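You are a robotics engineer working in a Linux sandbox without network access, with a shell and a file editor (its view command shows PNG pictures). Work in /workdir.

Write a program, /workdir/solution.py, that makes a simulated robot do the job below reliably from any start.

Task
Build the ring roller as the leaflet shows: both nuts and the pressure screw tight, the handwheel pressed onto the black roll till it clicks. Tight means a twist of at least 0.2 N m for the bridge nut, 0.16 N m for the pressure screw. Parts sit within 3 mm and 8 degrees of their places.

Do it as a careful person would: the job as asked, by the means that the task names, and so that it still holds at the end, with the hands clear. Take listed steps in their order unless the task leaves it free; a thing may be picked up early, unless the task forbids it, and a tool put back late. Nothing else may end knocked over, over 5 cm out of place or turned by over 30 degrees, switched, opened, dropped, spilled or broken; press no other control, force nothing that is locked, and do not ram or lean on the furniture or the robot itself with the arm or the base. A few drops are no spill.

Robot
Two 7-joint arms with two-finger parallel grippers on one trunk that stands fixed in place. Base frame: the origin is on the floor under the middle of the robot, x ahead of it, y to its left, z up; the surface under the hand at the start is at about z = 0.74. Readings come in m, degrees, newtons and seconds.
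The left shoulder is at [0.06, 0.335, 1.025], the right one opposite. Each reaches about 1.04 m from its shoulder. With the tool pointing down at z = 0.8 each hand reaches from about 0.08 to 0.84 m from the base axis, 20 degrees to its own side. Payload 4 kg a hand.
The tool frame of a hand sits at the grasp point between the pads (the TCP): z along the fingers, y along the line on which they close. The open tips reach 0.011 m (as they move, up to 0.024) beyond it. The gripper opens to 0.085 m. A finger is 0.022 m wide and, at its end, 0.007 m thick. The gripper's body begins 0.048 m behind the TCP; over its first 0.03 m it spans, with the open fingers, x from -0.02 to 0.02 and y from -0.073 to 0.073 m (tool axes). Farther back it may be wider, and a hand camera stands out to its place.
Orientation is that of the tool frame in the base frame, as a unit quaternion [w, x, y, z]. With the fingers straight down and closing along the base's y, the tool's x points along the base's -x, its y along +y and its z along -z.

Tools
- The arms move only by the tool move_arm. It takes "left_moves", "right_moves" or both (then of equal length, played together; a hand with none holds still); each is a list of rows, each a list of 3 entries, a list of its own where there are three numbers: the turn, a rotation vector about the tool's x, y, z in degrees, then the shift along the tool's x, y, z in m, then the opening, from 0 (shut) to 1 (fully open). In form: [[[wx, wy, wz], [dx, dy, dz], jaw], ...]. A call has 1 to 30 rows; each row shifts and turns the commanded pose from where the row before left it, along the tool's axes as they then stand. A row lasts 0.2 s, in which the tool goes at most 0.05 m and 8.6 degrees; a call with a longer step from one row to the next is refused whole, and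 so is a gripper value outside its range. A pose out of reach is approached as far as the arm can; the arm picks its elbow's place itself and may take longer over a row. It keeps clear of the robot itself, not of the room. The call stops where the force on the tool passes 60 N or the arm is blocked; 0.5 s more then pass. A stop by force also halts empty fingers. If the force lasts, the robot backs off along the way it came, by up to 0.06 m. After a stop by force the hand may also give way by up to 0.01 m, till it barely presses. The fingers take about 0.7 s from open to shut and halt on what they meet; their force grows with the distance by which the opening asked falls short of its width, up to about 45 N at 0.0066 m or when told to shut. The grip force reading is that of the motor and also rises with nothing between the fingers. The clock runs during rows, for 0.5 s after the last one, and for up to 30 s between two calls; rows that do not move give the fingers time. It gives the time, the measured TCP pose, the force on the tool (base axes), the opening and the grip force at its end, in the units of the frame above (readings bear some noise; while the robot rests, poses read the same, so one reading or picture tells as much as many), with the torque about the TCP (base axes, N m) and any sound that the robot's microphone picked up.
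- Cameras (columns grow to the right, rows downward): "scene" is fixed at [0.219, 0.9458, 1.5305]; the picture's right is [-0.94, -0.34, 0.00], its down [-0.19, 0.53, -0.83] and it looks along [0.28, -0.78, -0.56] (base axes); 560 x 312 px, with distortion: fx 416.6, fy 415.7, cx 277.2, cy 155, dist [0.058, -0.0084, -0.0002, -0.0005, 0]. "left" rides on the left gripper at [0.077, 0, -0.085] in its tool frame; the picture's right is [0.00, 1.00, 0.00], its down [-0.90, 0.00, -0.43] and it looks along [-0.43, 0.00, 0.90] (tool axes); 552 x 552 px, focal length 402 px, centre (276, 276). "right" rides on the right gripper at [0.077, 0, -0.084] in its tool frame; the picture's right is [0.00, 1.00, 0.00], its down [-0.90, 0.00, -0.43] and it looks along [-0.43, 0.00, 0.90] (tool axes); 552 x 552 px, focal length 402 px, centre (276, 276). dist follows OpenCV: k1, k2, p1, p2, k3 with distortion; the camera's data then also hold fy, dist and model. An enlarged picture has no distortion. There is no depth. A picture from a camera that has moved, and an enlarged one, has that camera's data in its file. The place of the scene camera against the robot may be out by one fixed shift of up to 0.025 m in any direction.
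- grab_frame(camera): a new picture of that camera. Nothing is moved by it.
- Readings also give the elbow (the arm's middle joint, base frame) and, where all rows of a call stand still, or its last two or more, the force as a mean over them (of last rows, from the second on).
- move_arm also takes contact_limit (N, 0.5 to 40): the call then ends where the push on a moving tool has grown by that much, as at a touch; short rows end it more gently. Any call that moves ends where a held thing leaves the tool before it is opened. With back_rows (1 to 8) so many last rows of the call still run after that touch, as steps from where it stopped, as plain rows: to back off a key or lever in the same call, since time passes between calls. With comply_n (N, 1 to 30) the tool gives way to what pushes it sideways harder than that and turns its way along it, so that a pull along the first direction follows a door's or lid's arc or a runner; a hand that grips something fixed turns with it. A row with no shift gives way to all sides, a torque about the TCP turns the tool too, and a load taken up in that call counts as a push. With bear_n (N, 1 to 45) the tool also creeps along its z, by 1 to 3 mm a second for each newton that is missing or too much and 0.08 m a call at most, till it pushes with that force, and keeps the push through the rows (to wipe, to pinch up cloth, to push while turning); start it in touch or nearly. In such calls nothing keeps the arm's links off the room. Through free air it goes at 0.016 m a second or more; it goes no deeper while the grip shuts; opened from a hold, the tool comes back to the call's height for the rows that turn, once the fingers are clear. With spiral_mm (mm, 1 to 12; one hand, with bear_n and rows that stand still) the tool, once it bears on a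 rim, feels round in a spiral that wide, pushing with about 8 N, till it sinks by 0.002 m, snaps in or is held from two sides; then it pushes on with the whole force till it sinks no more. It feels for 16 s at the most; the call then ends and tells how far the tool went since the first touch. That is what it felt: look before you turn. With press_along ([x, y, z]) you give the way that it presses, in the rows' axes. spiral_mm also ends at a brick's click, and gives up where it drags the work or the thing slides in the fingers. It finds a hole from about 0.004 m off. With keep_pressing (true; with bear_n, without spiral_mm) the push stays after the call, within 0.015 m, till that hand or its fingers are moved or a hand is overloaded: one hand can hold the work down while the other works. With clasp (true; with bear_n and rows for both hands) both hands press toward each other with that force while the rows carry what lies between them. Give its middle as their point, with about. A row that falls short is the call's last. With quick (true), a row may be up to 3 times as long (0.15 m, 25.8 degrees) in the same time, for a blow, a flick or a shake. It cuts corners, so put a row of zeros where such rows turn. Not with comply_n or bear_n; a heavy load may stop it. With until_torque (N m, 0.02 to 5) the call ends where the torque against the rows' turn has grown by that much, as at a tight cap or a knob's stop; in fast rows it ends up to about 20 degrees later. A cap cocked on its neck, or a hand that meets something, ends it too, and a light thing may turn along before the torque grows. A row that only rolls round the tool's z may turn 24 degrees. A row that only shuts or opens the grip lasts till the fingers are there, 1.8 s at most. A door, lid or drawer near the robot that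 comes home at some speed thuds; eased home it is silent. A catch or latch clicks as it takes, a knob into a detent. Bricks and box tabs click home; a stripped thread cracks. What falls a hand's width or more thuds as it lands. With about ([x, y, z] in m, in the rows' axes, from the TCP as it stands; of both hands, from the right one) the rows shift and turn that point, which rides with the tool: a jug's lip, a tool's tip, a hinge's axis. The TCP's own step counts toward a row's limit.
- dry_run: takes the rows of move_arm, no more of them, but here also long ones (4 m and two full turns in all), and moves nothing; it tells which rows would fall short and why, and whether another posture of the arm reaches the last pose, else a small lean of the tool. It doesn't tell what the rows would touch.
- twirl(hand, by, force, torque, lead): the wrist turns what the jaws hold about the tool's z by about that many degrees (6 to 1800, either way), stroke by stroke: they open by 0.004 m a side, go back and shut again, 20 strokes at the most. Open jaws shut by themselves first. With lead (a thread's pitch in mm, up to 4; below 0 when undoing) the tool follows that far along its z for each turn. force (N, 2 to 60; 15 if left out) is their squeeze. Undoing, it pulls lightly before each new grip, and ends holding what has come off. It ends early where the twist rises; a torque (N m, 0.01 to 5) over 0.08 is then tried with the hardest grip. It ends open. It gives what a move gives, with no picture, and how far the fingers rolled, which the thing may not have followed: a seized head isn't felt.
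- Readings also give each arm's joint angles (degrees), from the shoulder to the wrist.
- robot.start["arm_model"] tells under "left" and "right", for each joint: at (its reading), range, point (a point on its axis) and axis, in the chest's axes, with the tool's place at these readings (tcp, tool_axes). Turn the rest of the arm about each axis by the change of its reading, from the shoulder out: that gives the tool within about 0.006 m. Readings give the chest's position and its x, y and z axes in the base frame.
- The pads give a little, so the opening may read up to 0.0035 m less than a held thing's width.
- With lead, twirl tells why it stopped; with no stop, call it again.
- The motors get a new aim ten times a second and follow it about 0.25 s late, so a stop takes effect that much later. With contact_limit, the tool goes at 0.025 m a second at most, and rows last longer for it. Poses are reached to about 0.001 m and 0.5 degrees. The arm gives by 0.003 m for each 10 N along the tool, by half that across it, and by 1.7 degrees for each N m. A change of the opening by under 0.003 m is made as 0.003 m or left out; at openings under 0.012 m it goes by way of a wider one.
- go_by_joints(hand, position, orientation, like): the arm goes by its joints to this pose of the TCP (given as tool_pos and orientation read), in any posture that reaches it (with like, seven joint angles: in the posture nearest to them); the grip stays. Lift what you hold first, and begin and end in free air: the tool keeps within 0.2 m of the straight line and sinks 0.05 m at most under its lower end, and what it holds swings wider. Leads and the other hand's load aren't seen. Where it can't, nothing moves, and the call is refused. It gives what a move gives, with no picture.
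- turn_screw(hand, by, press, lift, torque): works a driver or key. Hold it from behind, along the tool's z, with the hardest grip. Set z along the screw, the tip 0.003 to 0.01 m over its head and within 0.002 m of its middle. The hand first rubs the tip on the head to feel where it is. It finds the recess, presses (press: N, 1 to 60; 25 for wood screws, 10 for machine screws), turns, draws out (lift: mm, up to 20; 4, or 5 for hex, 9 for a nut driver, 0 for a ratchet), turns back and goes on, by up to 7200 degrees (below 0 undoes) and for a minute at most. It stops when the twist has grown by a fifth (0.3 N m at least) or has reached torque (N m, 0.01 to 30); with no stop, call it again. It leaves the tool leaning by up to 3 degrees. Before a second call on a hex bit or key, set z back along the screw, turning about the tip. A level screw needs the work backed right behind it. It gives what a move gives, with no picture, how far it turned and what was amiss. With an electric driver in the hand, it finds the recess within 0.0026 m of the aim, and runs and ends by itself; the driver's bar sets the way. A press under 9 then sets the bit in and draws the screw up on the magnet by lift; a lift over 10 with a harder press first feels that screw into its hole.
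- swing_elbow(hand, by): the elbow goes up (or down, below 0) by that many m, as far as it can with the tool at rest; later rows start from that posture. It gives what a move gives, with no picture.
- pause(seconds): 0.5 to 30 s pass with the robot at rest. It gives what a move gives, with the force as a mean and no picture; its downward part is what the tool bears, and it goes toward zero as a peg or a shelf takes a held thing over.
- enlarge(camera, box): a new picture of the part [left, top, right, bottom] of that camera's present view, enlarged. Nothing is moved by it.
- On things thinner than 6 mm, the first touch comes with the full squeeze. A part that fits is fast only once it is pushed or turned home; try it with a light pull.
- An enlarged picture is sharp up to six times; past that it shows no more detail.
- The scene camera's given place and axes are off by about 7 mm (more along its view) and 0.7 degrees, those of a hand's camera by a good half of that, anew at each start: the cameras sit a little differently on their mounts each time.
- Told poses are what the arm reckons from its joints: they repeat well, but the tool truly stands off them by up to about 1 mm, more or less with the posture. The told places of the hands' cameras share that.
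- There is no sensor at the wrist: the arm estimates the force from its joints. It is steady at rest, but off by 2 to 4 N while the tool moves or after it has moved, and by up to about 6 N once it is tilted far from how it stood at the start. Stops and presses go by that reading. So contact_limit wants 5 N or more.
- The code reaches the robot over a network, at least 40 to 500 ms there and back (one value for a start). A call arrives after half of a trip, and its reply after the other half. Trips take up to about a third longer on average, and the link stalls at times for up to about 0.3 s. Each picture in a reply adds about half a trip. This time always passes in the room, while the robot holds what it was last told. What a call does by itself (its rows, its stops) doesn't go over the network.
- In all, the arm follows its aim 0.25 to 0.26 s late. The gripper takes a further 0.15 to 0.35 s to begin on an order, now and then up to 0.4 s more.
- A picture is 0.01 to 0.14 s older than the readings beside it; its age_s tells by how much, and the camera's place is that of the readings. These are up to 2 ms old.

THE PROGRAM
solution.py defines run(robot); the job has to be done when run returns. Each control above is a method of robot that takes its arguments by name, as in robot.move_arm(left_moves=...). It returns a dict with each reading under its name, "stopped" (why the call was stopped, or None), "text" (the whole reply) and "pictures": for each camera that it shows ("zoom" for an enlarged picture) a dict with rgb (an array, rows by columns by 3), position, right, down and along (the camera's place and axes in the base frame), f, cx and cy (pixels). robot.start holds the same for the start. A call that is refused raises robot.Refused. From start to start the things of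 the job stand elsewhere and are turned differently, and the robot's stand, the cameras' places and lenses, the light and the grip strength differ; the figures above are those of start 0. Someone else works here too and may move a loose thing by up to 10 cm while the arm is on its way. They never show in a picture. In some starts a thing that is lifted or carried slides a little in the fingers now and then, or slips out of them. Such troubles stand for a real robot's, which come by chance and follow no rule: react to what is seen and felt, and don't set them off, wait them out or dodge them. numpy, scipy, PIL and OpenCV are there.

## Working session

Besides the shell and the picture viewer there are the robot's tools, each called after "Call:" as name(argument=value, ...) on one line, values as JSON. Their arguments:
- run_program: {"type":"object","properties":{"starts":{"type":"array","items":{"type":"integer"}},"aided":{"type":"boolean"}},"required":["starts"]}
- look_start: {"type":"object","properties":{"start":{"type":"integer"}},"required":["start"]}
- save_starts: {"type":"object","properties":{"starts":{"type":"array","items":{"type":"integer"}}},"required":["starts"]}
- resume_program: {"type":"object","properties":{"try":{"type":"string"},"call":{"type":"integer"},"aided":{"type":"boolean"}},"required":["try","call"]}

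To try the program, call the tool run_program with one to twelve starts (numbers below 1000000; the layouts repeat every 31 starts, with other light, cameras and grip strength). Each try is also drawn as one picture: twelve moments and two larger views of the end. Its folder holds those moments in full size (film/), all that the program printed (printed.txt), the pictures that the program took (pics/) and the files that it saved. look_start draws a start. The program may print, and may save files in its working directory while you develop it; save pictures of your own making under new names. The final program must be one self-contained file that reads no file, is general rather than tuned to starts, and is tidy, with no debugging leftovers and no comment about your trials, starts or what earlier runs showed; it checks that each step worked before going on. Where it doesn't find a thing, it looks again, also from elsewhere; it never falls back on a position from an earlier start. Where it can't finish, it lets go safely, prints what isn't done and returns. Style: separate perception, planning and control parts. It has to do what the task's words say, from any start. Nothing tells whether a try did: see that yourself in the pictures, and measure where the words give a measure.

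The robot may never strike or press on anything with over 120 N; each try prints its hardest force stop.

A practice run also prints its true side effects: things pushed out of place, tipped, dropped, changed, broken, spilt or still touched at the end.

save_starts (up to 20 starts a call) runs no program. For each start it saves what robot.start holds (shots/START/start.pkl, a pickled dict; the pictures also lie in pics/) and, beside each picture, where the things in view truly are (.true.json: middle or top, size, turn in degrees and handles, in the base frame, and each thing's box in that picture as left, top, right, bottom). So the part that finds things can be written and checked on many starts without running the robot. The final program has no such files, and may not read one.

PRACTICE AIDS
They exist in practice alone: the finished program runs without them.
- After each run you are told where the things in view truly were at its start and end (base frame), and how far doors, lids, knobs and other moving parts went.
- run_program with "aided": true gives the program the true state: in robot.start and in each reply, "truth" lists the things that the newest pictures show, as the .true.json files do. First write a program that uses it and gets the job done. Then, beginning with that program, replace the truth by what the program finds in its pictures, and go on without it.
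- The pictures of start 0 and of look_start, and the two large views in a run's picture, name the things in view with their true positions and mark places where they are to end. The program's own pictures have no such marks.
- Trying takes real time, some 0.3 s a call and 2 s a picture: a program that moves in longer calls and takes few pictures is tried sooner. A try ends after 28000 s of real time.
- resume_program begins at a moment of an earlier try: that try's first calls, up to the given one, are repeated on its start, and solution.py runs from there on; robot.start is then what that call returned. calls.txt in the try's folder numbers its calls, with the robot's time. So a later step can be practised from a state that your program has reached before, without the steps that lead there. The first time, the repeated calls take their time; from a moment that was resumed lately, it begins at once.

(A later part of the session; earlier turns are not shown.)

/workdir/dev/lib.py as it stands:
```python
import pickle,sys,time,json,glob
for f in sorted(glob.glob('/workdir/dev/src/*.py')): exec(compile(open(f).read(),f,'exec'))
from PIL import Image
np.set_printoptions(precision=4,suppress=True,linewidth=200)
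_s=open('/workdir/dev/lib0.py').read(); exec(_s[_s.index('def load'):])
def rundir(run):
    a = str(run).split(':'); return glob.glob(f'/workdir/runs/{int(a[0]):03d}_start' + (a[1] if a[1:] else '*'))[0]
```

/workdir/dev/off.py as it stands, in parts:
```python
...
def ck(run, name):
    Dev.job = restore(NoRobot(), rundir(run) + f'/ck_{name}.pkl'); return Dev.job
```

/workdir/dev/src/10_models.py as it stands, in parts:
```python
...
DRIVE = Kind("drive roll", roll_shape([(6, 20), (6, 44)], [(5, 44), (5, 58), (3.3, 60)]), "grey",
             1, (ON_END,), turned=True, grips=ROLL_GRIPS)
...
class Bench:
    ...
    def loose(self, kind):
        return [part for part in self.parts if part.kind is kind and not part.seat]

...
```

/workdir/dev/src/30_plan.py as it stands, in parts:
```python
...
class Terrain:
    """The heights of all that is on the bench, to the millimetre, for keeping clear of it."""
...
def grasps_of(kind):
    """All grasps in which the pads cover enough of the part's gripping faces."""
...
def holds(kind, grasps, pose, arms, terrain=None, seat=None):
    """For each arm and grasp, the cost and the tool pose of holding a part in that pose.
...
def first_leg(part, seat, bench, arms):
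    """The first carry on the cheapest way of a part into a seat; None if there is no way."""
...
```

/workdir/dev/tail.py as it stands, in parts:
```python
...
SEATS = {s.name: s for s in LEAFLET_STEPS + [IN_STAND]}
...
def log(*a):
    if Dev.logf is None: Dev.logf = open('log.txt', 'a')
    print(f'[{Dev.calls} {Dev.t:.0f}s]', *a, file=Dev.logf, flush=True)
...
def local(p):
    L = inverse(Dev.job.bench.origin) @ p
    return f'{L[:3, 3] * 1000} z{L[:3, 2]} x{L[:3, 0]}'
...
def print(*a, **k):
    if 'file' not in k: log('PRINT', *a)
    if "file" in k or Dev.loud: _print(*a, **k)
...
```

```bash
cd /workdir && cat > dev/rng.sh <<'E'
#!/bin/bash
# log lines of calls a..b: rng.sh run start a b [width]
awk -F'[][ ]' -v a=$3 -v b=$4 '$2>=a && $2<=b' /workdir/runs/$(printf %03d $1)_start$2/log.txt | grep -v "   off " | sed -E -e "s/ q \[[^]]*\]//" -e "s/ T \[[^]]*\]//" -e "s/\{'stopped in.*//" -e "s/; the commanded.*//" -e 's/ +/ /g' | cut -c1-${5:-200}
E
chmod +x dev/rng.sh; dev/rng.sh 16 19 102 123; echo; dev/rng.sh 16 0 227 243; ls -l --time-style=full-iso runs/016_start*/log.txt runs/016_start*/v0002.pkl runs/016_start*/film.png
```

```text
[102 197s] locate_host v102 0.76 frame d [ 0.18 -0.02 0.58] [-0.03 -0.13 -0.04] (0.2s)
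[102 197s] locate_seated v102 yoke 0.80 short -0.0 (0.3s)
[102 197s] CHECKPOINT yoke calls 102 real 332
[102 197s] fill yoke True (38.0s)
[102 197s] LEG bridge plate right cost 4.6 w 58 from [-272.19 -156.43 0.05] z[0. 0. 1.] x[-0.84 -0.55 0. ] to bridge plate tilts 0 0
[103 201s] move_arm r 10 p [0.329, 0.2837, 0.8432] F [1.1, -0.2, -0.8] w 0.0742 
[104 201s] locate v104 0.85 bridge plate moved [ 0.53 -1.41 1.36] 0.1d | truth bridge plate d[0.59 0.06 0.98] tilt 0/0 (0.1s)
[105 204s] move_arm r 7 {'contact_limit': 9} p [0.3298, 0.282, 0.7747] F [1.7, -0.4, -0.4] w 0.0742 
[106 206s] move_arm r 1 p [0.3302, 0.2843, 0.7819] F [1.3, 0.1, 6.6] w 0.0195 
[107 208s] move_arm r 1 p [0.3302, 0.2842, 0.782] F [1.4, -0.5, -1.3] w 0.0742 
[108 209s] move_arm r 2 p [0.3294, 0.2814, 0.8364] F [0.5, 0.3, -1.2] w 0.0742 
[109 210s] move_arm l 2 p [0.2914, 0.6063, 1.0492] F [2.0, -0.1, 1.3] w 0.0365 
[110 212s] move_arm r 4 p [0.264, 0.2445, 0.896] F [1.2, 1.0, -1.0] w 0.0851 
[111 212s] PRINT bridge plate: the fingers did not shut on the bridge plate as planned
[111 212s] LEG bridge plate left cost 5.7 w 58 from [-270.82 -155.8 1.41] z[-0. -0. 1.] x[-0.84 -0.55 -0. ] to bridge plate tilts 20 20
[112 218s] move_arm r 21 p [0.4155, -0.3922, 1.0489] F [1.2, -0.1, -0.7] w 0.0851 
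[113 220s] move_arm l 12 p [0.355, 0.2966, 0.8384] F [0.3, 0.9, 0.6] w 0.0742 
[114 220s] locate v114 0.87 bridge plate moved [-0.64 1.71 -1.04] 3.8d | truth bridge plate d[ 0.97 -0.24 -0.07] tilt 0/0 (0.1s)
[115 224s] move_arm l 7 {'contact_limit': 9} p [0.3343, 0.2879, 0.7727] F [0.5, 0.6, 1.9] w 0.0742 
[116 226s] move_arm l 1 p [0.3344, 0.2882, 0.7728] F [1.3, 0.5, 1.9] w 0.0579 
[117 227s] move_arm l 2 p [0.3337, 0.2879, 0.7974] F [0.8, 1.3, -1.3] w 0.0579 
[118 230s] move_arm l 13 p [0.4704, -0.0012, 0.9116] F [-0.2, 1.5, -0.4] w 0.0579 
[119 230s] locate_in_hand v119 0.83 tool-d [ 0.11 -0.22 -0.58] [ 0.04 -0.31 -0.27] (0.5s)
[119 230s] locate_host v119 0.76 frame d [-0.6 0.73 0.23] [ 0.08 -0.1 -0.08] (0.1s)
[120 232s] move_arm l 1 p [0.4704, 0.0002, 0.903] F [-1.4, 1.3, -1.3] w 0.0579 
[121 234s] move_arm l 7 {'contact_limit': 7} p [0.4704, 0.0, 0.8769] F [-0.5, 1.1, 3.7] w 0.0579 
[121 234s] insert short 0.7 (13.7s)
[122 236s] move_arm l 4 p [0.4705, -0.0001, 0.917] F [1.2, 1.3, 1.5] w 0.0752 
[123 236s] locate_host v123 0.73 frame d [-0.55 0.8 0.47] [-0.03 -0.1 -0.13] (0.2s)
[123 236s] locate_seated v123 bridge plate 0.78 short 1.1 (0.2s)
[123 236s] CHECKPOINT bridge plate calls 123 real 399
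[123 236s] fill bridge plate True (67.8s)
[123 236s] LEG bridge nut left cost 0.0 w 27 from [-358.32 33.47 -0. ] z[0. 0. 1.] x[-0.08 1. -0. ] to back nut tilts 0 0

[227 525s] locate_host v227 0.73 frame d [-0.14 0.31 0.55] [-0. -0.08 -0.01] (0.3s)
[227 525s] locate_seated v227 yoke 0.75 short -0.1 (0.3s)
[227 525s] CHECKPOINT yoke calls 227 real 930
[227 525s] fill yoke True (56.2s)
[227 525s] LEG bridge plate right cost 3.1 w 58 from [-323.75 -168.45 0.01] z[-0. 0. 1.] x[-1. -0.06 -0. ] to bridge plate tilts 0 0
[228 530s] move_arm r 11 p [0.4321, 0.1683, 0.8431] F [0.8, -0.2, -2.0] w 0.0745 
[229 530s] locate v229 0.84 bridge plate moved [ 1.65 -0.09 1.11] 0.1d | truth bridge plate d[-0.23 0.14 0.84] tilt 0/0 (0.1s)
[230 534s] move_arm r 7 {'contact_limit': 9} p [0.4336, 0.1668, 0.7738] F [-1.2, -0.1, 1.2] w 0.0745 
[231 536s] move_arm r 1 p [0.4336, 0.1671, 0.7747] F [-1.2, -0.7, 2.3] w 0.058 
[232 538s] move_arm r 2 p [0.434, 0.1677, 0.7995] F [-0.6, 0.8, -2.4] w 0.058 
[233 541s] move_arm r 14 p [0.5994, -0.1569, 0.9184] F [-1.8, -1.2, 1.7] w 0.0109 stopped in row 13 (right hand): the held thing left the tool
[233 541s] PRINT bridge plate: the right arm fell short: stopped in row 13 (right hand): the held thing left the tool
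[234 544s] move_arm r 10 p [0.4774, -0.0063, 0.8085] F [-0.6, 1.3, 0.1] w 0.0 
[234 544s] PRINT bridge plate: the bridge plate slipped out of the fingers
[235 546s] move_arm r 7 p [0.4042, -0.0022, 1.0155] F [0.4, 1.4, -0.7] w 0.0848 
[237 546s] recognise v237 0.89 bridge plate [-110.37 9.54 19.06] z[ 0.08 -0.01 -1. ] x[-0.99 0.14 -0.08] | truth bridge plate d[-1.32 -0.11 2.71] tilt 175/175 (0.3s)
[237 546s] PRINT bridge plate: no bridge plate is in sight and in reach
[238 550s] move_arm r 5 p [0.5241, -0.0312, 1.015] F [-0.5, -0.9, 0.7] w 0.0848 
[240 550s] recognise v240 0.89 bridge plate [-109.82 10.12 19.2 ] z[ 0.1 -0.03 -0.99] x[-0.98 0.14 -0.11] | truth bridge plate d[-0.91 -0.79 2.87] tilt 174/175 (0.2s)
[240 550s] PRINT bridge plate: no bridge plate is in sight and in reach
[241 553s] move_arm r 2 p [0.5236, -0.0611, 1.0155] F [-0.8, 2.8, 1.1] w 0.0848 
[243 553s] recognise v243 0.82 bridge plate [-109.75 10.07 17.27] z[ 0.02 -0. -1. ] x[-0.99 0.14 -0.02] | truth bridge plate d[-0.78 -0.28 0.9 ] tilt 179/175 (0.2s)
[243 553s] PRINT bridge plate: no bridge plate is in sight and in reach
[243 553s] CHECKPOINT bridge plate calls 243 real 980
[243 553s] fill bridge plate False (49.8s)
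-rw-r--r-- 1 agent agent 1293239 1970-01-01 00:00:00.000000000 +0000 runs/016_start0/film.png
-rw-r--r-- 1 agent agent   43582 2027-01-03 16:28:37.505380698 +0000 runs/016_start0/log.txt
-rw-r--r-- 1 agent agent  412338 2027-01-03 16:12:16.316815488 +0000 runs/016_start0/v0002.pkl
-rw-r--r-- 1 agent agent 1343446 1970-01-01 00:00:00.000000000 +0000 runs/016_start17/film.png
-rw-r--r-- 1 agent agent   15797 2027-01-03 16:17:57.803646682 +0000 runs/016_start17/log.txt
-rw-r--r-- 1 agent agent  473071 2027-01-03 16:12:14.989174748 +0000 runs/016_start17/v0002.pkl
-rw-r--r-- 1 agent agent 1324534 1970-01-01 00:00:00.000000000 +0000 runs/016_start19/film.png
-rw-r--r-- 1 agent agent   97417 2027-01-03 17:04:12.479866390 +0000 runs/016_start19/log.txt
-rw-r--r-- 1 agent agent  491410 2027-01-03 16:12:14.984440045 +0000 runs/016_start19/v0002.pkl
-rw-r--r-- 1 agent agent 1487407 1970-01-01 00:00:00.000000000 +0000 runs/016_start2/film.png
-rw-r--r-- 1 agent agent   78381 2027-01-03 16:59:39.466137725 +0000 runs/016_start2/log.txt
-rw-r--r-- 1 agent agent  448162 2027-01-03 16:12:16.694922208 +0000 runs/016_start2/v0002.pkl
```

```bash
cd /workdir && cat dev/src/25_find.py; cat dev/views.py dev/off.py
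```

```text
def tones(view):
    """For each pixel how much redder than green and greener than blue it is, and how light."""
    logs = np.log(cv2.GaussianBlur(view.rgb.astype(np.float32), (0, 0), 1.0) + 8)
    return (logs[..., 0] - logs[..., 1] - view.tint[0], logs[..., 1] - logs[..., 2] - view.tint[1],
            logs.mean(2))


def colour_mask(view, colour):
    red, yellow, light = tones(view)
    if colour == "green":
        return (red < -0.25) & (yellow > 0.2 - 0.2 * (red + 0.6) * (red < -0.6))
    if colour == "yellow":
        return (yellow > 0.5) & (red > -0.1) & (red < 0.9 * yellow)
    if colour == "red":
        return (red > 0.36) & (yellow < 0.12 + 0.3 * red)
    return (red + yellow < 0.18 + 0.1 * (light < 4.2)) & (red > -0.2)


def board_tint(view, origin):
    """The camera's colour cast, from the bare wood before the frame."""
    spots = np.array(list(itertools.product(np.arange(-0.2, 0.2, 0.005),
                                            np.arange(-0.18, 0.12, 0.005), [0])))
    pixels = view.project(apply(origin, spots))
    columns, rows = pixels[view.shows(pixels)].astype(int).T
    red, yellow, light = (tone[rows, columns] for tone in tones(view))
    wood = (red > 0) & (red < 0.3) & (yellow > 0.15) & (yellow < 0.45) & (light > 4.5)
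    if wood.sum() < 100:
        return view.tint
    return view.tint + np.median([red[wood], yellow[wood]], axis=1) - (0.14, 0.27)


def blobs(view, mask, level, least_area):
    """The patches of a mask as (middle pixel, radius in pixels), the largest first."""
    joined = cv2.morphologyEx(mask.astype(np.uint8), cv2.MORPH_OPEN, np.ones((2, 2)))
    joined = cv2.morphologyEx(joined, cv2.MORPH_CLOSE, np.ones((5, 5)))
    _, _, stats, _ = cv2.connectedComponentsWithStats(joined)
    found = []
    for left, top, width, height, area in sorted(stats[1:].tolist(), key=lambda row: -row[4]):
        middle = np.array([left + width / 2, top + height / 2])
        if area > max(least_area * view.scale(view.at_height(middle, level)) ** 2, 30):
            found.append((middle, np.hypot(width, height) / 2))
    return found


def match_outlines(view, likeness, solid, poses, roam):
    """Slides the solid from each pose, level and by up to roam pixels, to where its silhouette
    best covers what looks like it (likeness, 0 to 1). Gives (contrast, pose), best first."""
    middle = apply(poses[0], solid.middle)
    step = max(1, int(solid.radius * view.scale(middle) / 22))
    size = view.size // step
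    small = np.nan_to_num(likeness[:size[1] * step, :size[0] * step], nan=0.3)
    small = cv2.resize(small.astype(np.float32), size, interpolation=cv2.INTER_AREA)
    half, roam = int(1.3 * solid.radius * view.scale(middle) / step) + 5, int(roam / step) + 2
    results = []
    for pose in poses:
        middle = apply(pose, solid.middle)
        pixel = view.project(middle)
        corner = np.round(pixel / step).astype(int) - half
        inside = view.silhouette(solid, pose, step, corner, (2 * half, 2 * half))
        ring = (cv2.dilate(inside.astype(np.uint8), np.ones((7, 7))) > 0) & ~inside
        kernel = (inside / max(inside.sum(), 1) - ring / max(ring.sum(), 1)).astype(np.float32)
        area = cv2.warpAffine(small, np.c_[np.eye(2), roam - corner], (2 * (half + roam),) * 2,
                              borderValue=0.3)
        _, contrast, _, best = cv2.minMaxLoc(cv2.matchTemplate(area, kernel, cv2.TM_CCORR))
        there = view.at_height(pixel + (np.array(best) - roam) * step, middle[2])
        results.append((contrast, moved(pose, there - middle)))
    return sorted(results, key=lambda result: -result[0])


def find_frame(view, level):
    """The frame's rough pose in a view, its y away from the robot, and how well it matches."""
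    green = colour_mask(view, "green")
    likeness = np.where(view.covered(), 0.3, green)
    best = 0.0, None
    for middle, radius in blobs(view, green, level, (50 * MM) ** 2)[:4]:
        pose = shift(*view.at_height(middle, level + 0.03)[:2], level)
        for yaws, roam in ((range(0, 180, 12), 0.06), (range(-12, 13, 3), 0.02), ((-2, 0, 2), 0.01)):
            contrast, pose = match_outlines(view, likeness, FRAME.shape,
                                            [pose @ turn(Z, yaw) for yaw in yaws],
                                            roam * view.scale(pose[:3, 3]))[0]
        if contrast > best[0]:
            best = contrast, pose @ turn(Z, 180 * (pose[:2, 1] @ pose[:2, 3] < 0))
    return best


def sight_frame(view, bench):
    """The frame's pose as a camera shows it that may sit askew, and the share of its edges."""
    contrast, rough = find_frame(view, bench.origin[2, 3])
    others = [(part.kind.shape, part.pose) for part in bench.parts]
    return max((fit_pose(FRAME.shape, guess, [view], WIDE_SEARCH, others, give=(3, 0.012))
                for guess in [bench.origin] + [rough] * (contrast > LIKELY)), key=lambda fit: fit[1])


def calibrate(sightings, pose, leeway):
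    """Finds how a hand's camera sits on its mount, and the frame's pose.

    sightings are (view, frame as seen), with the hand turned differently for each. The frame
    is taken to stand level on the board, and within about the leeway of the pose.
    """
    outlines = [view.edges(FRAME.shape, seen) for view, seen in sightings]
    looseness = np.r_[[0.01] * 3, [0.007] * 3, 0.003, 0.003, 3 * leeway, leeway, leeway, 0.6 * MM,
                      np.tile([0.003] * 3 + [0.0012] * 3, len(sightings))]

    def misses(values):
        mount, motion, *slacks = (small_motion(six) for six in values.reshape(-1, 6))
        found = [values / looseness]
        for slack, (view, _), (points, pixels, normals) in zip(slacks, sightings, outlines):
            local = apply(inverse(view.told @ mount @ slack) @ pose @ motion, points)
            found.append(np.sum((view.pixels(local) - pixels) * normals, 1) / view.scale(pose[:3, 3]) / MM)
        return np.concatenate(found)

    values = least_squares(misses, np.zeros(len(looseness)), x_scale=MM, max_nfev=12).x
    found = pose @ small_motion(values[6:12])
    return small_motion(values[:6]), righted(found, found[:3, 2], found[:3, 3])


def find_leaflet(view, bench):
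    """The pose of the leaflet behind the frame, by its white margin against the table, and
    the share of its edges that were found."""
    frame = [(FRAME.shape, bench.origin)]
    red = np.where(view.covered(frame), np.nan, np.clip(tones(view)[0], 0.04, 0.16))
    rim = np.array([(x, 0, 0) for x in np.linspace(-0.2, 0.2, 30)]
                   + [(x, 0, z) for x in (-0.2, 0.2) for z in np.linspace(0, 0.12, 10)])
    outward = np.array([-Z] * 30 + [-X] * 10 + [X] * 10)
    rim = rim + 0.0125 * outward * (1, 0, 0)
    inner, outer = (apply(turn(X, -30), rim + by * outward) for by in (-0.007, 0.009))
    shifts = box(np.arange(-0.12, 0.12, 0.005), np.arange(0.12, 0.32, 0.005), [TABLE_LEVEL])
    best = -np.inf, None
    for yaw in range(-20, 21, 2):
        tone = []
        for points in (inner, outer):
            pixels = view.project(apply(bench.origin, apply(turn(Z, yaw), points) + shifts[:, None]))
            columns, rows = np.clip(pixels, 0, view.size - 1).astype(int).transpose(2, 0, 1)
            tone.append(np.where(view.shows(pixels), red[rows, columns], np.nan))
        contrast = np.nansum(tone[1] - tone[0], 1)
        if contrast.max() > best[0]:
            best = contrast.max(), bench.origin @ shift(*shifts[contrast.argmax()]) @ turn(Z, yaw)
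    return fit_pose(CARD, best[1], [view], WIDE_SEARCH[2:-2], frame,
                    give=((0.1, 0.1, 3), (0.01, 0.01, 0.2 * MM)))


def lowest(shape, pose):
    return float(apply(pose, shape.corners)[:, 2].min())


def rested(shape, rotation, spot):
    """The pose of a shape so turned whose middle lies over a spot on a surface."""
    pose = moved(rotation, spot - apply(rotation, shape.middle))
    return moved(pose, Z * (spot[2] - lowest(shape, pose)))


def attitudes(kind, any_way):
    """The rotations in which a part is looked for: its rests, or all round."""
    rests = kind.rests
    if any_way:
        rests = [turn(Y, tilt) @ turn(Z, spin) for tilt in range(20, 180, 23)
                 for spin in range(0, 1 if kind.turned else 180, 30)]
    for rest in rests:
        upright = abs(rest[2, 2]) > 0.999
        span = 360 if not upright else 1 if kind.turned else 180
        for yaw in range(0, span, 20 if any_way else 12):
            yield turn(Z, yaw) @ rest


def mean_of(likeness, mask):
    """The mean likeness of those pixels of a mask of which it is known."""
    known = likeness[mask & ~np.isnan(likeness)]
    return float(known.sum() / max(len(known), 0.2 * mask.sum(), 1))


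def judge(view, likeness, kind, pose, others, reaches):
    """Fits a part from a first guess. Gives a merit from 0 to 1, and the pose."""
    pose, score = fit_pose(kind.shape, pose, [view], reaches, others, give=(25, 0.012))
    inside = view.silhouette(kind.shape, pose)
    width = 2 * int(2 * MM * view.scale(pose[:3, 3])) + 3
    ring = (cv2.dilate(inside.astype(np.uint8), np.ones((width, width))) > 0) & ~inside
    return score * max(mean_of(likeness, inside) - 0.6 * mean_of(likeness, ring), 0), pose


def settled(view, bench, kind, pose, others):
    """The pose fitted anew as the nearest of the part's rests, unless the view belies that."""
    up = max((variant[:3, :3] @ rest[2, :3] for rest in kind.rests
              for variant in alike(kind, pose, 180)), key=lambda up: up[2])
    if angle_between(up, Z) > 10:
        return pose
    middle = apply(pose, kind.shape.middle)
    level, give = righted(pose, up, middle), np.full(3, 5 * MM)
    gap = lowest(kind.shape, level) - bench.floor(middle)[2]
    if abs(gap) < 3.5 * MM:
        level = moved(level, view.at_height(view.project(middle), middle[2] - gap) - middle)
        give[2] = 0.3 * MM
    level, score = fit_pose(kind.shape, level, [view], NEAR_SEARCH[-5:], others,
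                            give=((0.1, 0.1, 5), give))
    return level if score > edge_score(kind.shape, pose, [view], others) - 0.05 else pose


def likeness_to(view, colour, bench, without=()):
    """How much each pixel looks like a part of that colour that is not yet known, or like one
    of those left out. It is not a number where the fingers or glare leave that open."""
    known = view.covered([(part.kind.shape, part.pose) for part in bench.parts
                          if part.kind.colour == colour and part not in without], 1)
    for part in without:
        known &= ~view.silhouette(part.kind.shape, part.pose)
    mask, (red, _, light) = colour_mask(view, colour), tones(view)
    glare = ~mask & (light > 5.2) & (red < 0.07)
    return np.where(view.covered() | glare, np.nan, np.where(known, 0.3 * mask, mask))


def footings(view, bench, point):
    """The spots on which a thing may rest that is seen towards a point near the floor."""
    spots = [bench.floor(point)]
    for height in np.arange(20, 121, 25) * MM:
        spot = view.at_height(view.project(point), bench.origin[2, 3] + height + 0.012) - 0.012 * Z
        if (np.abs(apply(inverse(bench.origin), spot)[:2]) < (0.09, 0.055)).all():
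            spots.append(spot)
    return spots


def recognise(view, bench, kinds, spots, radius, without=()):
    """The part that best explains a patch of colour over one of the spots: (merit, kind, pose)."""
    likeness, others = likeness_to(view, kinds[0].colour, bench, without), bench.bodies(without)
    best = 0.0, None, None
    for any_way, spot in itertools.product((False, True), spots):
        guesses, roam = [], (0.6 * radius + 0.008) * view.scale(spot)
        for kind in kinds:
            poses = [rested(kind.shape, rotation, spot) for rotation in attitudes(kind, any_way)]
            matches = match_outlines(view, likeness, kind.shape, poses, roam)
            guesses += [(contrast, kind, pose) for contrast, pose in matches[:16]]
        guesses.sort(key=lambda guess: -guess[0])
        fits = [judge(view, likeness, kind, pose, others, NEAR_SEARCH[:4]) + (kind,)
                for contrast, kind, pose in guesses[:20] if contrast > max(0.25, guesses[0][0] - 0.2)]
        for _, pose, kind in sorted(fits, key=lambda fit: -fit[0])[:3]:
            merit, pose = judge(view, likeness, kind, pose, others, NEAR_SEARCH[2:])
            if merit > best[0] + 0.02 * any_way:
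                best = merit, kind, settled(view, bench, kind, pose, others)
        if best[0] > CERTAIN:
            break
    return best


def in_free_view(view, points, room=0.025):
    """Which points the view shows with some room to its border and the fingers."""
    free = np.pad(~view.covered(), 1).astype(np.uint8)
    room_px = cv2.distanceTransform(free, cv2.DIST_L2, 3)[1:-1, 1:-1]
    pixels = view.project(points)
    columns, rows = np.clip(pixels, 0, view.size - 1).astype(int).T
    ranges = np.linalg.norm(points - view.eye, axis=1)
    return view.shows(pixels) & (room_px[rows, columns] > room * view.f / ranges) & (ranges < 0.65)


def strange_patches(view, bench, colours=("yellow", "red", "grey")):
    """The patches on the bench that no known thing explains: (colour, point, radius)."""
    ground, level = view.ground(bench.origin), bench.origin[2, 3] + 0.012
    free = ((ground > WORK_SPAN[0] + 0.008) & (ground < WORK_SPAN[1])).all(2)
    margin = int(2 * MM * view.scale(view.at_height(view.size / 2, level))) + 1
    patches = []
    for colour in colours:
        known = [(part.kind.shape, part.pose) for part in bench.parts
                 if colour in (part.kind.colour, "grey")] + [(LEAFLET, bench.leaflet)]
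        mask = colour_mask(view, colour) & free & ~view.covered(known, margin)
        for middle, radius in blobs(view, mask, level, (20 * MM if colour == "grey" else 11 * MM) ** 2):
            point = view.at_height(middle, level)
            patches.append((colour, point, radius / view.scale(point)))
    return patches


def is_gone(view, bench, part):
    """Whether the view shows a part's place, with no such part in it."""
    if not in_free_view(view, apply(part.pose, part.kind.shape.middle[None]))[0]:
        return False
    inside = view.silhouette(part.kind.shape, part.pose)
    shown = inside & ~view.covered(bench.bodies([part]), 0)
    likeness = np.nan_to_num(likeness_to(view, part.kind.colour, bench, [part]), nan=0.5)
    return shown.sum() > 0.6 * inside.sum() and likeness[shown].mean() < 0.3


def surroundings(part, margin):
    """Points round a part, for a picture that shows it with a margin."""
    corners = apply(part.pose, part.kind.shape.corners)
    return corners + margin * unit(corners - corners.mean(0))


def nearest_alike(kind, pose, like):
    """Of the poses in which a part is just as in this one, the one nearest to another."""
    return min(alike(kind, pose, 1), key=lambda variant: angle_apart(variant, like))


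def locate(view, bench, part):
    """Where a loose part is now, at or near its known pose: (merit, pose)."""
    likeness, others = likeness_to(view, part.kind.colour, bench, [part]), bench.bodies([part])
    merit, pose = judge(view, likeness, part.kind, part.pose, others, NEAR_SEARCH)
    if merit < CERTAIN and not part.caught:
        spot = np.r_[apply(part.pose, part.kind.shape.middle)[:2], lowest(part.kind.shape, part.pose)]
        other_merit, _, other = recognise(view, bench, [part.kind], [spot], 0.02, [part])
        if other_merit > merit + 0.03:
            return other_merit, nearest_alike(part.kind, other, part.pose)
    return merit, settled(view, bench, part.kind, pose, others)


def locate_in_hand(view, part, tool):
    """The pose of a held part, which may have slid or swung between the pads: (score, pose)."""
    shape, pads = part.kind.shape, tool @ shift(z=0.015)
    pose, score = fit_pose(shape, part.pose, [view], NEAR_SEARCH[1:], give=(2, 1.2 * MM))
    slides = [pads @ at(x, 0, z) @ turn(Y, angle) @ inverse(pads) @ part.pose
              for x in range(-9, 10, 3) for z in range(-6, 13, 3) for angle in range(-24, 25, 6)]
    slides.sort(key=lambda slide: -edge_score(shape, slide, [view], reach=1.5 * MM))
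    slid, slid_score = max((fit_pose(shape, slide, [view], NEAR_SEARCH[1:], give=(2, 1.2 * MM))
                            for slide in slides[:6]), key=lambda fit: fit[1])
    return (slid_score, slid) if slid_score > score + 0.04 else (score, pose)


def locate_host(view, bench, kind, pose):
    """The pose of the frame, or of another thing that takes a part, in a close view."""
    others = [(part.kind.shape, part.pose) for part in bench.parts if part.kind is not kind]
    pose, score = max((fit_pose(kind.shape, pose, [view], reaches, others, give=(0.5, reaches[1]))
                       for reaches in (NEAR_SEARCH, np.r_[WIDE_SEARCH[2:4], NEAR_SEARCH])),
                      key=lambda fit: fit[1])
    return score, pose


def locate_seated(view, bench, part, seat, seated):
    """How far short of its seat a part stands: (merit, distance)."""
    shape, others, way = part.kind.shape, bench.bodies([part]), bench.origin[:3, :3] @ seat.way
    pose, score = max((fit_pose(shape, moved(seated, -short * way), [view], NEAR_SEARCH[-4:], others,
                                give=(0.7, 0.4 * MM)) for short in np.arange(0, seat.depth + 0.004, 1.5 * MM)),
                      key=lambda fit: fit[1] - 0.05 * (distance(fit[0], seated) > 2 * MM))
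    mask, (_, pixels, _) = view.silhouette(shape, pose), view.edges(shape, pose, others)
    shown = np.zeros(mask.shape, np.uint8)
    shown[tuple(pixels.astype(int).T[::-1])] = 1
    width = 2 * int(1.5 * MM * view.scale(pose[:3, 3])) + 1
    mask &= cv2.dilate(shown, np.ones((width, width))) > 0
    coloured = mean_of(likeness_to(view, part.kind.colour, bench, [Part(part.kind, pose), part]), mask)
    return score * min(coloured / 0.55, 1), float((seated - pose)[:3, 3] @ way)
# usage: views.py run n1 n2 ... : overlay of what the program believed
exec(open('/workdir/dev/lib.py').read())
KINDS = {k.name: k for k in LOOSE_KINDS + (FRAME,)}
SEATS = {s.name: s for s in LEAFLET_STEPS + [IN_STAND]}
def bench_from(d):
    b = Bench(d['origin']); b.leaflet = d['leaflet']; b.parts = [Part(KINDS[k], p, s and SEATS.get(s)) for k, p, s in d['parts']]; return b
def vload(run, n):
    f = rundir(run) + f'/v{int(n):04d}.pkl'
    d = pickle.load(open(f, 'rb'))
    v = View.__new__(View); v.rgb = cv2.imdecode(d['png'], 1); v.f = d['f']; v.centre = d['centre']; v.told = d['told']; v.camera = d['camera']; v.tint = d['tint']
    v.size = np.array(v.rgb.shape[1::-1]); v._slopes = {}; v.d = d; v.n = int(n)
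    v.blockers = [(fingers(int(round(min(d['width'], FULL_OPENING) / MM))), d['tool']), (PALM, d['tool'])]
    v.bench = d['bench'] and bench_from(d['bench']); v.tool = d['tool']
    return v
def draw(v, bodies, colour=(0,255,255), im=None):
    im = v.rgb.copy() if im is None else im
    for k, (sh, po) in enumerate(bodies):
        if not isinstance(sh, Shape): continue
        if np.linalg.norm(po[:3,3]-v.eye) > .7: continue
        _, px, n = v.edges(sh, po, bodies[:k] + bodies[k+1:])
        for p in px: cv2.circle(im, tuple(np.round(p*8).astype(int)), 7, colour, -1, cv2.LINE_AA, 3)
    return im
if __name__ == '__main__':
    a = sys.argv[1:]; plain = a[0] == 'p'; a = a[plain:]
    ims = []
    for n in a[1:]:
        v = vload(a[0], n)
        im = v.rgb.copy() if plain else draw(v, v.bench.bodies())
        im = np.ascontiguousarray(im[::-1, ::-1]); cv2.putText(im, n, (3, 14), 0, .5, (255, 255, 0), 2); ims.append(im)
    sheet(ims, min(len(ims), 3), rot=False)
# offline: restore a checkpoint without robot
exec(open('/workdir/dev/lib.py').read())
_t = open('/workdir/dev/tail.py').read(); exec(_t[:_t.index('def wrap(')])
class NoRobot:
    start = {}; Refused = KeyError
def ck(run, name):
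    Dev.job = restore(NoRobot(), rundir(run) + f'/ck_{name}.pkl'); return Dev.job
```

```bash
cd /workdir && cat dev/lib.py dev/ed.py && cat > dev/t16.py <<'E'
exec(open('/workdir/dev/off.py').read())
j = ck('16:17', 'front_middle_block'); b = j.bench
for p in b.parts: print(p.kind.name, local(p.pose), p.seat and p.seat.name)
arms = [h.arm for h in j.hands]
for p in b.loose(DRIVE):
    g = grasps_of(DRIVE); T = Terrain(b, [p]); seat = SEATS['drive roll']
    c1, _ = holds(DRIVE, g, p.pose, arms, T); c2, _ = holds(DRIVE, g, b.origin @ seat.place, arms, T, seat)
    print(np.isfinite(c1).sum(1), np.isfinite(c2).sum(1), np.isfinite(c1 + c2).sum(1))
print([a.shoulder for a in arms], b.origin[:3, 3])
E
python3 dev/t16.py; dev/rng.sh 16 17 107 114
```

```text
import pickle,sys,time,json,glob
for f in sorted(glob.glob('/workdir/dev/src/*.py')): exec(compile(open(f).read(),f,'exec'))
from PIL import Image
np.set_printoptions(precision=4,suppress=True,linewidth=200)
_s=open('/workdir/dev/lib0.py').read(); exec(_s[_s.index('def load'):])
def rundir(run):
    a = str(run).split(':'); return glob.glob(f'/workdir/runs/{int(a[0]):03d}_start' + (a[1] if a[1:] else '*'))[0]
def sub(f, a, b):
    f = '/workdir/dev/' + (f if f.endswith('.py') else {'0':'src/00_head','1':'src/10_models','2':'src/20_see','25':'src/25_find','3':'src/30_plan','4':'src/40_hand','5':'src/50_job'}[f] + '.py')
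    s = open(f).read(); assert s.count(a) == 1, (f, a[:60], s.count(a)); open(f, 'w').write(s.replace(a, b))
def span(f, a, b, new):
    "replaces from the start of a up to (not including) b; b None = end"
    f = '/workdir/dev/' + (f if f.endswith('.py') else {'0':'src/00_head','1':'src/10_models','2':'src/20_see','25':'src/25_find','3':'src/30_plan','4':'src/40_hand','5':'src/50_job'}[f] + '.py')
    s = open(f).read(); assert s.count(a) == 1, (f, a[:60], s.count(a)); i = s.index(a); j = len(s) if b is None else s.index(b, i + 1)
    open(f, 'w').write(s[:i] + new + s[j:])
yoke [ -62.71 -185.03   -4.51] z[-0.09 -0.13  0.99] x[ 0.82 -0.57 -0.  ] None
bearing block [-147.84   -8.87    0.03] z[-0.  0.  1.] x[-0.84 -0.54 -0.  ] None
handwheel [ 373.28 -103.58   28.65] z[ 0.  1. -0.] x[ 0. -0. -1.] None
idler roll [195.6   59.6   25.49] z[-0.  1. -0.] x[-0. -0. -1.] None
bridge nut [-353.37   83.92    0.01] z[0. 0. 1.] x[ 0.03  1.   -0.  ] None
bearing block [-219.4  -171.78    0.03] z[-0.  0.  1.] x[-0.71  0.7  -0.  ] None
bearing block [-0. 30. 52.] z[-0.  0.  1.] x[-1.  0.  0.] back middle block
bearing block [-168.57 -200.09   -0.49] z[-0.41 -0.91  0.  ] x[ 0.91 -0.41  0.  ] None
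bearing block [-288.37   28.84    0.01] z[-0. -0.  1.] x[-1.  0. -0.] None
bearing block [ -0. -30.  52.] z[-0.  0.  1.] x[-1.  0.  0.] front middle block
bridge plate [-261.36  -85.37    0.12] z[-0.  0.  1.] x[-1.  0. -0.] None
bridge nut [-334.41  172.2    -9.99] z[-0.  0.  1.] x[-0.98  0.2  -0.  ] None
idler roll [274.71  61.    25.98] z[-0.  1.  0.] x[ 0.  0. -1.] None
drive roll [355.5   61.06  25.21] z[ 0. -1. -0.] x[-0.  0. -1.] None
screw stand [195.24 -94.16   0.07] z[ 0. -0.  1.] x[-1. -0.  0.] None
pressure screw [424.57 -35.86   4.85] z[0.83 0.56 0.06] x[ 0.05  0.03 -1.  ] None
[  0 160] [64 78] [ 0 48]
[array([0.06, 0.33, 1.02]), array([ 0.06, -0.33,  1.02])] [ 0.68 -0.01  0.75]
[107 222s] locate_host v107 0.86 frame d [0.34 0.7 0.92] [ 0.11 0.03 -0.08] (0.1s)
[107 222s] locate_seated v107 bearing block 0.86 short -0.1 (0.5s)
[107 222s] CHECKPOINT front middle block calls 107 real 325
[107 222s] fill front middle block True (42.0s)
[107 222s] PRINT drive roll: no drive roll is in sight and in reach
[108 225s] move_arm l 8 p [0.6816, -0.2257, 0.9754] F [0.4, 0.4, 0.1] w 0.0852 
[110 225s] recognise v110 0.55 drive roll [355.93 60.87 25.43] z[-0. -1. -0.] x[ 0. 0. -1.] | truth drive roll d[-0.14 -1.29 1.5 ] tilt 90/90 (1.4s)
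[110 225s] PRINT drive roll: no drive roll is in sight and in reach
[111 228s] move_arm l 2 p [0.6819, -0.2254, 0.9756] F [1.0, 0.0, -0.3] w 0.0852 
[113 228s] recognise v113 0.56 drive roll [355.97 60.95 25.51] z[-0. -1. -0.] x[ 0. 0. -1.] | truth drive roll d[-0.06 -1.33 1.58] tilt 90/90 (1.4s)
[113 228s] PRINT drive roll: no drive roll is in sight and in reach
[113 228s] CHECKPOINT drive roll calls 113 real 338
[113 228s] fill drive roll False (13.0s)
[114 237s] move_arm l 27 p [0.3354, 0.5606, 1.0484] F [0.3, 0.2, -1.3] w 0.0852 
[114 237s] PRINT Not done: drive roll, yoke, bridge plate, back nut, front nut, pressure screw, handwheel.
[114 237s] END real 346
```

```bash
cd /workdir && sed -n 60,174p dev/src/20_see.py; python3 dev/views.py 16:19 246 387 400 414 419 429 2>&1 | tail -3; ls runs/016_start19 | grep -E "v0(24|38|40|41)"| tr '\n' ' '
```

```text
    def silhouette(self, solid, pose, step=1, corner=(0, 0), size=None):
        """The solid's mask, in the picture shrunk by step, or in a window of that."""
        mask = np.zeros(tuple(self.size // step if size is None else size)[::-1], np.uint8)
        local = apply(inverse(self.camera) @ pose, np.vstack(solid.pieces))
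        if local[:, 2].max() > 0.01:
            corners = np.clip((self.pixels(local) + 0.5) / step - 0.5 - corner, -3e4, 3e4)
            for piece in np.split((corners * 8).astype(np.int32), solid.cuts):
                cv2.fillConvexPoly(mask, cv2.convexHull(piece), 1, shift=3)
        return mask > 0

    def covered(self, bodies=(), margin=3):
        """The mask of what the blockers and further bodies cover."""
        mask = np.zeros(self.size[::-1], bool)
        for solid, pose in list(self.blockers) + list(bodies):
            mask |= self.silhouette(solid, pose)
        return cv2.dilate(mask.astype(np.uint8), np.ones((2 * margin + 1,) * 2)) > 0

    def ground(self, origin):
        """For each pixel, the x and y that it shows at the level of the origin, in its axes."""
        pixels = np.dstack(np.meshgrid(*(np.arange(count) for count in self.size)))
        return apply(inverse(origin), self.at_height(pixels, origin[2, 3]))[..., :2]

    def edges(self, shape, pose, others=()):
        """The shape's edge points that this view shows, their pixels and their normals."""
        points, along = shape.outline(apply(inverse(pose), self.eye))
        world = apply(pose, points)
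        pixels = self.project(world)
        run = self.project(apply(pose, points + 1e-4 * along)) - pixels
        keep = self.shows(pixels) & (np.linalg.norm(run, axis=1) > 2e-5 * self.scale(pose[:3, 3]))
        for solid, place in list(self.blockers) + list(others):
            back = inverse(place)
            seen, eye = apply(back, world[keep]), apply(back, self.eye)
            if len(seen) and near_sight(solid, seen, eye):
                keep[keep] = ~solid.hides(seen, eye)
        return points[keep], pixels[keep], unit(run[keep]) @ np.array([[0, 1.0], [-1, 0]])

    def match(self, pixels, normals, reach):
        """For each edge point, the offset along its normal to the likeliest edge in the
        picture, and how clear that edge is (0 to 1)."""
        if not len(pixels):
            return np.zeros(0), np.zeros(0)
        blur = 1.0 if reach < 7 else 2.0 if reach < 20 else 4.0
        step = 0.6 * blur
        offsets = step * np.arange(-int(reach / step) - 1, int(reach / step) + 2)
        spots = (pixels[:, None] + offsets[None, :, None] * normals[:, None]).astype(np.float32)
        gx, gy = (cv2.remap(s, spots, None, cv2.INTER_LINEAR) for s in self.slopes(blur))
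        nx, ny = normals[:, 0, None, None], normals[:, 1, None, None]
        across = np.linalg.norm(gx * nx + gy * ny, axis=2)
        aslant = np.linalg.norm(gy * nx - gx * ny, axis=2)
        before, middle, after = across[:, :-2], across[:, 1:-1], across[:, 2:]
        power = np.maximum(middle - 1.5 * aslant[:, 1:-1], 0) ** 2
        clear = power / (power + 1) * ((middle >= before) & (middle > after))
        fine = offsets[1:-1] + step * np.clip(
            0.5 * (before - after) / np.minimum(before - 2 * middle + after, -1e-6), -0.5, 0.5)
        best = np.argmax(clear * (1 + 0.1 * np.log1p(power)) * np.exp(-(fine / reach) ** 2), 1)
        rows = np.arange(len(pixels))
        return fine[rows, best], clear[rows, best]


def near_sight(solid, points, eye):
    """Whether the solid's bounding ball comes near the sight lines to the points."""
    lines = points - eye
    share = np.clip(lines @ (solid.middle - eye) / np.sum(lines ** 2, 1), 0, 1)
    return np.linalg.norm(eye + share[:, None] * lines - solid.middle, axis=1).min() < solid.radius


def fit_pose(shape, pose, views, reaches, others=(), give=(20, 0.02), prior=None):
    """Moves the shape till its edges lie on those in the views.

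    reaches are the search widths of the rounds. give is how far, in degrees and metres (one
    figure each, or one for each base axis), the pose is expected to be from the prior.
    Gives the pose and the share of its edges that were found.
    """
    prior = pose if prior is None else prior
    stiffness = 1 / np.r_[np.radians(give[0]) * np.ones(3), give[1] * np.ones(3)] ** 2
    for reach in reaches:
        pivot = apply(pose, shape.middle)
        rows, misses, weights, widths = [], [], [], []
        for view in views:
            points, pixels, normals = view.edges(shape, pose, others)
            scale = view.scale(pivot)
            width = max(reach * scale, 1.8)
            offsets, clear = view.match(pixels, normals, width)
            world = apply(pose, points)
            local = apply(inverse(view.camera), world)
            slope = np.c_[normals, -np.sum(normals * local[:, :2], 1) / local[:, 2]]
            slope = (slope * view.f / local[:, 2:]) @ view.camera[:3, :3].T / scale
            rows.append(np.c_[np.cross(world - pivot, slope), slope])
            misses.append(offsets / scale)
            weights.append(clear)
            widths.append(np.full(len(clear), width / scale))
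        rows, misses, weights, widths = (np.concatenate(a) for a in (rows, misses, weights, widths))
        off = np.r_[vector_of(pose @ inverse(prior)), pivot - apply(prior, shape.middle)]
        step = np.zeros(6)
        for spread in (0.7, 0.45, 0.3):
            trust = weights / (1 + ((misses - rows @ step) / (spread * widths)) ** 2) ** 2
            trust = trust / (1.5 * widths) ** 2
            step = np.linalg.solve((rows.T * trust) @ rows + np.diag(stiffness),
                                   (rows.T * trust) @ misses - stiffness * off)
        pose = shift(*(pivot + step[3:])) @ pose_of(rotation_of(step[:3]), (0, 0, 0)) \
            @ shift(*-pivot) @ pose
    return pose, edge_score(shape, pose, views, others)


def edge_score(shape, pose, views, others=(), reach=0.5 * MM):
    """The share of the shape's edges that lie on edges in the views."""
    scores = []
    for view in views:
        _, pixels, normals = view.edges(shape, pose, others)
        width = max(reach * view.scale(apply(pose, shape.middle)), 1.5)
        offsets, clear = view.match(pixels, normals, width)
        scores.append(clear * np.exp(-(offsets / width) ** 2))
    scores = np.concatenate(scores)
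    return float(scores.sum() / max(len(scores), 25))

    d = pickle.load(open(f, 'rb'))
                    ~~~~^^^^^^^^^
FileNotFoundError: [Errno 2] No such file or directory: '/workdir/runs/016_start19/v0414.pkl'
v0241.pkl v0246.pkl v0248.pkl v0381.pkl v0387.pkl v0389.pkl v0400.pkl v0402.pkl v0408.pkl v0415.pkl v0419.pkl 
```

```bash
cd /workdir && python3 dev/views.py 16:19 246 387 400 415 419 429 2>&1 | tail -3; dev/rng.sh 16 19 244 247;  dev/rng.sh 16 19 386 388; dev/rng.sh 16 19 414 429; cat >> dev/t16.py <<'E'
print(first_leg(p, seat, b, arms))
E
python3 dev/t16.py | tail -12 | cut -c1-200; python3 - <<'E'
exec(open('/workdir/dev/off.py').read())
j = ck('16:17', 'front_middle_block'); print([h.calibrated for h in j.hands])
E
grep -n "calibrate\|sight_frame" runs/016_start17/log.txt | cut -c1-150
```

```text
[244 709s] move_arm r 2 p [0.5355, -0.1564, 0.8062] F [1.4, -0.6, -3.3] w 0.0339 
[245 715s] move_arm r 23 p [0.3549, -0.1941, 0.8457] F [1.2, -0.8, -1.4] w 0.0339 
[246 715s] locate_in_hand v246 0.74 tool-d [0.15 0.47 0.2 ] [-0.36 -0.47 0.62] (0.6s)
[246 715s] locate_host v246 0.33 screw stand d [-0.35 1.25 2.11] [0.02 0.01 0. ] (0.0s)
[246 715s] PRINT pressure screw: the screw stand can't be made out
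[247 720s] move_arm r 20 p [0.3097, 0.1329, 0.8155] F [0.3, -1.3, -2.0] w 0.0339 
[386 1140s] move_arm r 15 p [0.3655, 0.008, 0.8345] F [0.9, 0.0, -1.8] w 0.0576 
[387 1140s] locate_in_hand v387 0.78 tool-d [-0.43 -0.15 0.57] [-0. -0.86 -0.02] (0.5s)
[387 1140s] locate_host v387 0.00 frame d [0. 0. 0.] [0. 0. 0.] (0.1s)
[387 1140s] PRINT handwheel: the frame can't be made out
[388 1144s] move_arm r 16 p [0.3345, -0.3642, 0.8299] F [1.0, 0.2, -2.1] w 0.0576 
[414 1202s] move_arm r 20 p [0.3647, 0.0115, 0.836] F [0.5, 0.7, -1.8] w 0.0579 
[415 1202s] locate_in_hand v415 0.84 tool-d [-0.2 0.36 -0.28] [0. 0.27 0.02] (0.4s)
[415 1202s] locate_host v415 0.78 frame d [-0.89 0.33 0.67] [ 0.05 -0.02 0.06] (0.1s)
[416 1203s] move_arm r 1 p [0.3749, 0.01, 0.8362] F [0.7, 1.0, -2.2] w 0.0579 
[417 1205s] move_arm r 6 {'contact_limit': 7} p [0.3965, 0.0091, 0.8358] F [-0.1, -0.3, -3.8] w 0.0579 
[417 1205s] insert short -0.8 (30.0s)
[418 1208s] move_arm r 10 {'bear_n': 8, 'press_along': [-0.9999869690983221, -0.0011449981527687125, 0.0051215608751771285]} p [0.3973, 0.0094, 0.8356] F [-8.2, -0.2, -3.1] w 0.0579 
[418 1208s] PRESS 8 [ -1.05 -72.26 67.66] z[-0. 1. -0.01] x[ 0.5 -0.01 -0.87] []
[419 1208s] locate_host v419 0.68 frame d [-0.56 0.76 0.49] [ 0.11 -0.11 -0.01] (0.2s)
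[419 1208s] locate_in_hand v419 0.76 tool-d [ 0.35 -0.3 -0.27] [0. 0.44 0.18] (0.3s)
[420 1211s] move_arm r 10 {'bear_n': 14, 'press_along': [-0.9999918912358404, -0.0030977224425755715, -0.002846287275102975]} p [0.3979, 0.0095, 0.8355] F [-14.0, -0.3, -4.2] w 0.0579 
[420 1211s] PRESS 14 [ -1.13 -71.8 67.62] z[-0.01 1. -0.02] x[ 0.5 -0.01 -0.86] []
[421 1211s] locate_host v421 0.69 frame d [-0.79 0.77 0.29] [ 0.14 -0.12 -0.03] (0.2s)
[421 1211s] locate_in_hand v421 0.77 tool-d [ 0.27 0.08 -0.06] [0. 0.45 0.26] (0.3s)
[422 1214s] move_arm r 10 {'bear_n': 20, 'press_along': [-0.9999009426008577, -0.009774828624336063, -0.010199876680514863]} p [0.3987, 0.0094, 0.8355] F [-20.1, -0.5, -3.8] w 0.0579 {'heard': 'snap'}
[422 1214s] PRESS 20 [ -1.06 -71.1 67.66] z[-0.01 1. -0.02] x[ 0.51 -0.02 -0.86] ['heard: snap']
[423 1214s] locate_host v423 0.68 frame d [-0.55 0.92 0.14] [ 0.1 -0.14 -0.01] (0.2s)
[423 1214s] locate_in_hand v423 0.76 tool-d [ 0.19 -0.24 -0.09] [0. 0.29 0.21] (0.3s)
[424 1217s] move_arm r 10 {'bear_n': 28, 'press_along': [-0.9998182222251286, -0.010314103574573115, -0.016081714680112356]} p [0.3999, 0.0096, 0.8353] F [-28.2, -2.0, -1.4] w 0.0579 
[424 1217s] PRESS 28 [ -1.35 -70. 67.48] z[-0.01 1. -0.03] x[ 0.51 -0.02 -0.86] []
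[425 1217s] locate_host v425 0.68 frame d [-0.85 1.72 0.07] [ 0.07 -0.13 0.07] (0.2s)
[425 1217s] locate_in_hand v425 0.76 tool-d [ 0.22 -0.09 -0.25] [0. 0.09 0.15] (0.3s)
[426 1220s] move_arm r 10 {'bear_n': 36, 'press_along': [-0.9997425105151396, -0.010672792538603478, -0.02006200242573744]} p [0.4016, 0.0097, 0.8359] F [-31.2, -3.8, -1.0] w 0.0579 
[426 1220s] PRESS 36 [ -1.66 -69.15 68.37] z[ 0.01 1. -0.07] x[ 0.51 -0.06 -0.86] []
[427 1220s] locate_host v427 0.73 frame d [-0.61 2.31 0.67] [ 0.08 -0.11 0.02] (0.2s)
[427 1220s] locate_in_hand v427 0.74 tool-d [ 0.03 -0.33 -0.02] [ 0. -1.67 0.22] (0.3s)
[428 1223s] move_arm r 3 p [0.4327, 0.0018, 0.8712] F [-0.2, -6.9, -3.1] w 0.0672 
[429 1223s] locate_host v429 0.77 frame d [-1.33 0.59 0.79] [0.08 0.02 0.07] (0.2s)
[429 1223s] locate_seated v429 handwheel 0.59 short 1.3 (0.2s)
[429 1223s] CHECKPOINT handwheel calls 429 real 3105
[429 1223s] fill handwheel True (255.9s)
        [[-0.17,  0.03,  0.98,  0.66],
         [-0.01, -1.  ,  0.03, -0.01],
         [ 0.98,  0.  ,  0.17,  0.82],
         [ 0.  ,  0.  ,  0.  ,  1.  ]],

        [[-0.17,  0.03,  0.98,  0.66],
         [-0.01, -1.  ,  0.03, -0.01],
         [ 0.98,  0.  ,  0.17,  0.82],
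         [ 0.  ,  0.  ,  0.  ,  1.  ]]]], shape=(2, 976, 4, 4))), end=array([[ 1.  ,  0.03, -0.01,  0.68],
       [ 0.03, -0.98,  0.17, -0.01],
       [-0.  , -0.17, -0.98,  0.83],
       [ 0.  ,  0.  ,  0.  ,  1.  ]]))
[True, False]
2:[2 3s] sight_frame v2 0.51 [10.53 26.97 -1.86] (0.2s)
4:[4 7s] sight_frame v4 0.60 [ 8.77 28.41 -3.9 ] (0.2s)
6:[6 11s] sight_frame v6 0.59 [ 9.66 30.69 -2.35] (0.2s)
10:[10 26s] sight_frame v10 0.56 [13.14 27.86 -0.59] (0.2s)
12:[12 31s] sight_frame v12 0.55 [ 8.53 28.84 -4.29] (0.2s)
15:[15 39s] sight_frame v15 0.58 [12.56 30.46 -2.36] (0.2s)
18:[18 48s] sight_frame v18 0.56 [ 9.43 26.18 -1.44] (0.2s)
20:[20 52s] sight_frame v20 0.59 [ 9.26 30.07 -3.92] (0.2s)
23:[23 60s] sight_frame v23 0.70 [ 2.95 37.12  0.58] (0.2s)
24:[23 60s] calibrate 1 mount [ 0.27 -0.08  0.02] [0.06 0.41 1.23] frame [674.58  -2.86 750.01] yaw -87.67 (0.0s)
26:[25 65s] sight_frame v25 0.64 [ 11.79 -11.44   5.45] (0.2s)
27:[25 65s] calibrate 2 mount [0.06 0.09 0.43] [ 7.36 -4.04  2.04] frame [678.7  -11.86 750.02] yaw -88.15 (0.0s)
31:[29 75s] sight_frame v29 0.62 [ 0.66 -0.8   0.94] (0.2s)
32:[29 75s] calibrate 3 mount [0.08 0.09 0.46] [ 7.3  -4.43  2.03] frame [678.98 -12.18 750.08] yaw -88.20 (0.1s)
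34:[31 79s] sight_frame v31 0.69 [-0.46 -0.14 -0.7 ] (0.4s)
35:[31 79s] calibrate 4 mount [0.08 0.09 0.46] [ 7.33 -4.43  1.82] frame [678.83 -12.17 750.07] yaw -88.20 (0.2s)
38:[34 88s] sight_frame v34 0.56 [-0.38  0.46 -3.69] (0.2s)
40:[36 93s] sight_frame v36 0.53 [ 2.21 -1.57 -3.36] (0.3s)
44:[40 103s] sight_frame v40 0.57 [ 2.17  2.71 -1.45] (0.3s)
46:[42 106s] sight_frame v42 0.52 [ 0.39  1.35 -4.14] (0.3s)
49:[45 114s] sight_frame v45 0.56 [ 4.39  0.11 -0.72] (0.3s)
51:[47 120s] sight_frame v47 0.57 [-0.54  0.01 -3.96] (0.2s)
53:[49 124s] sight_frame v49 0.55 [ 1.59 -3.1  -2.16] (0.2s)
56:[52 132s] sight_frame v52 0.60 [ 3.9   1.42 -1.83] (0.2s)
57:[52 132s] calibrate 1 mount [-0.37  0.33 -0.05] [-0.9  -2.82 -4.95] frame [678.94 -12.13 750.08] yaw -88.19 (0.0s)
```

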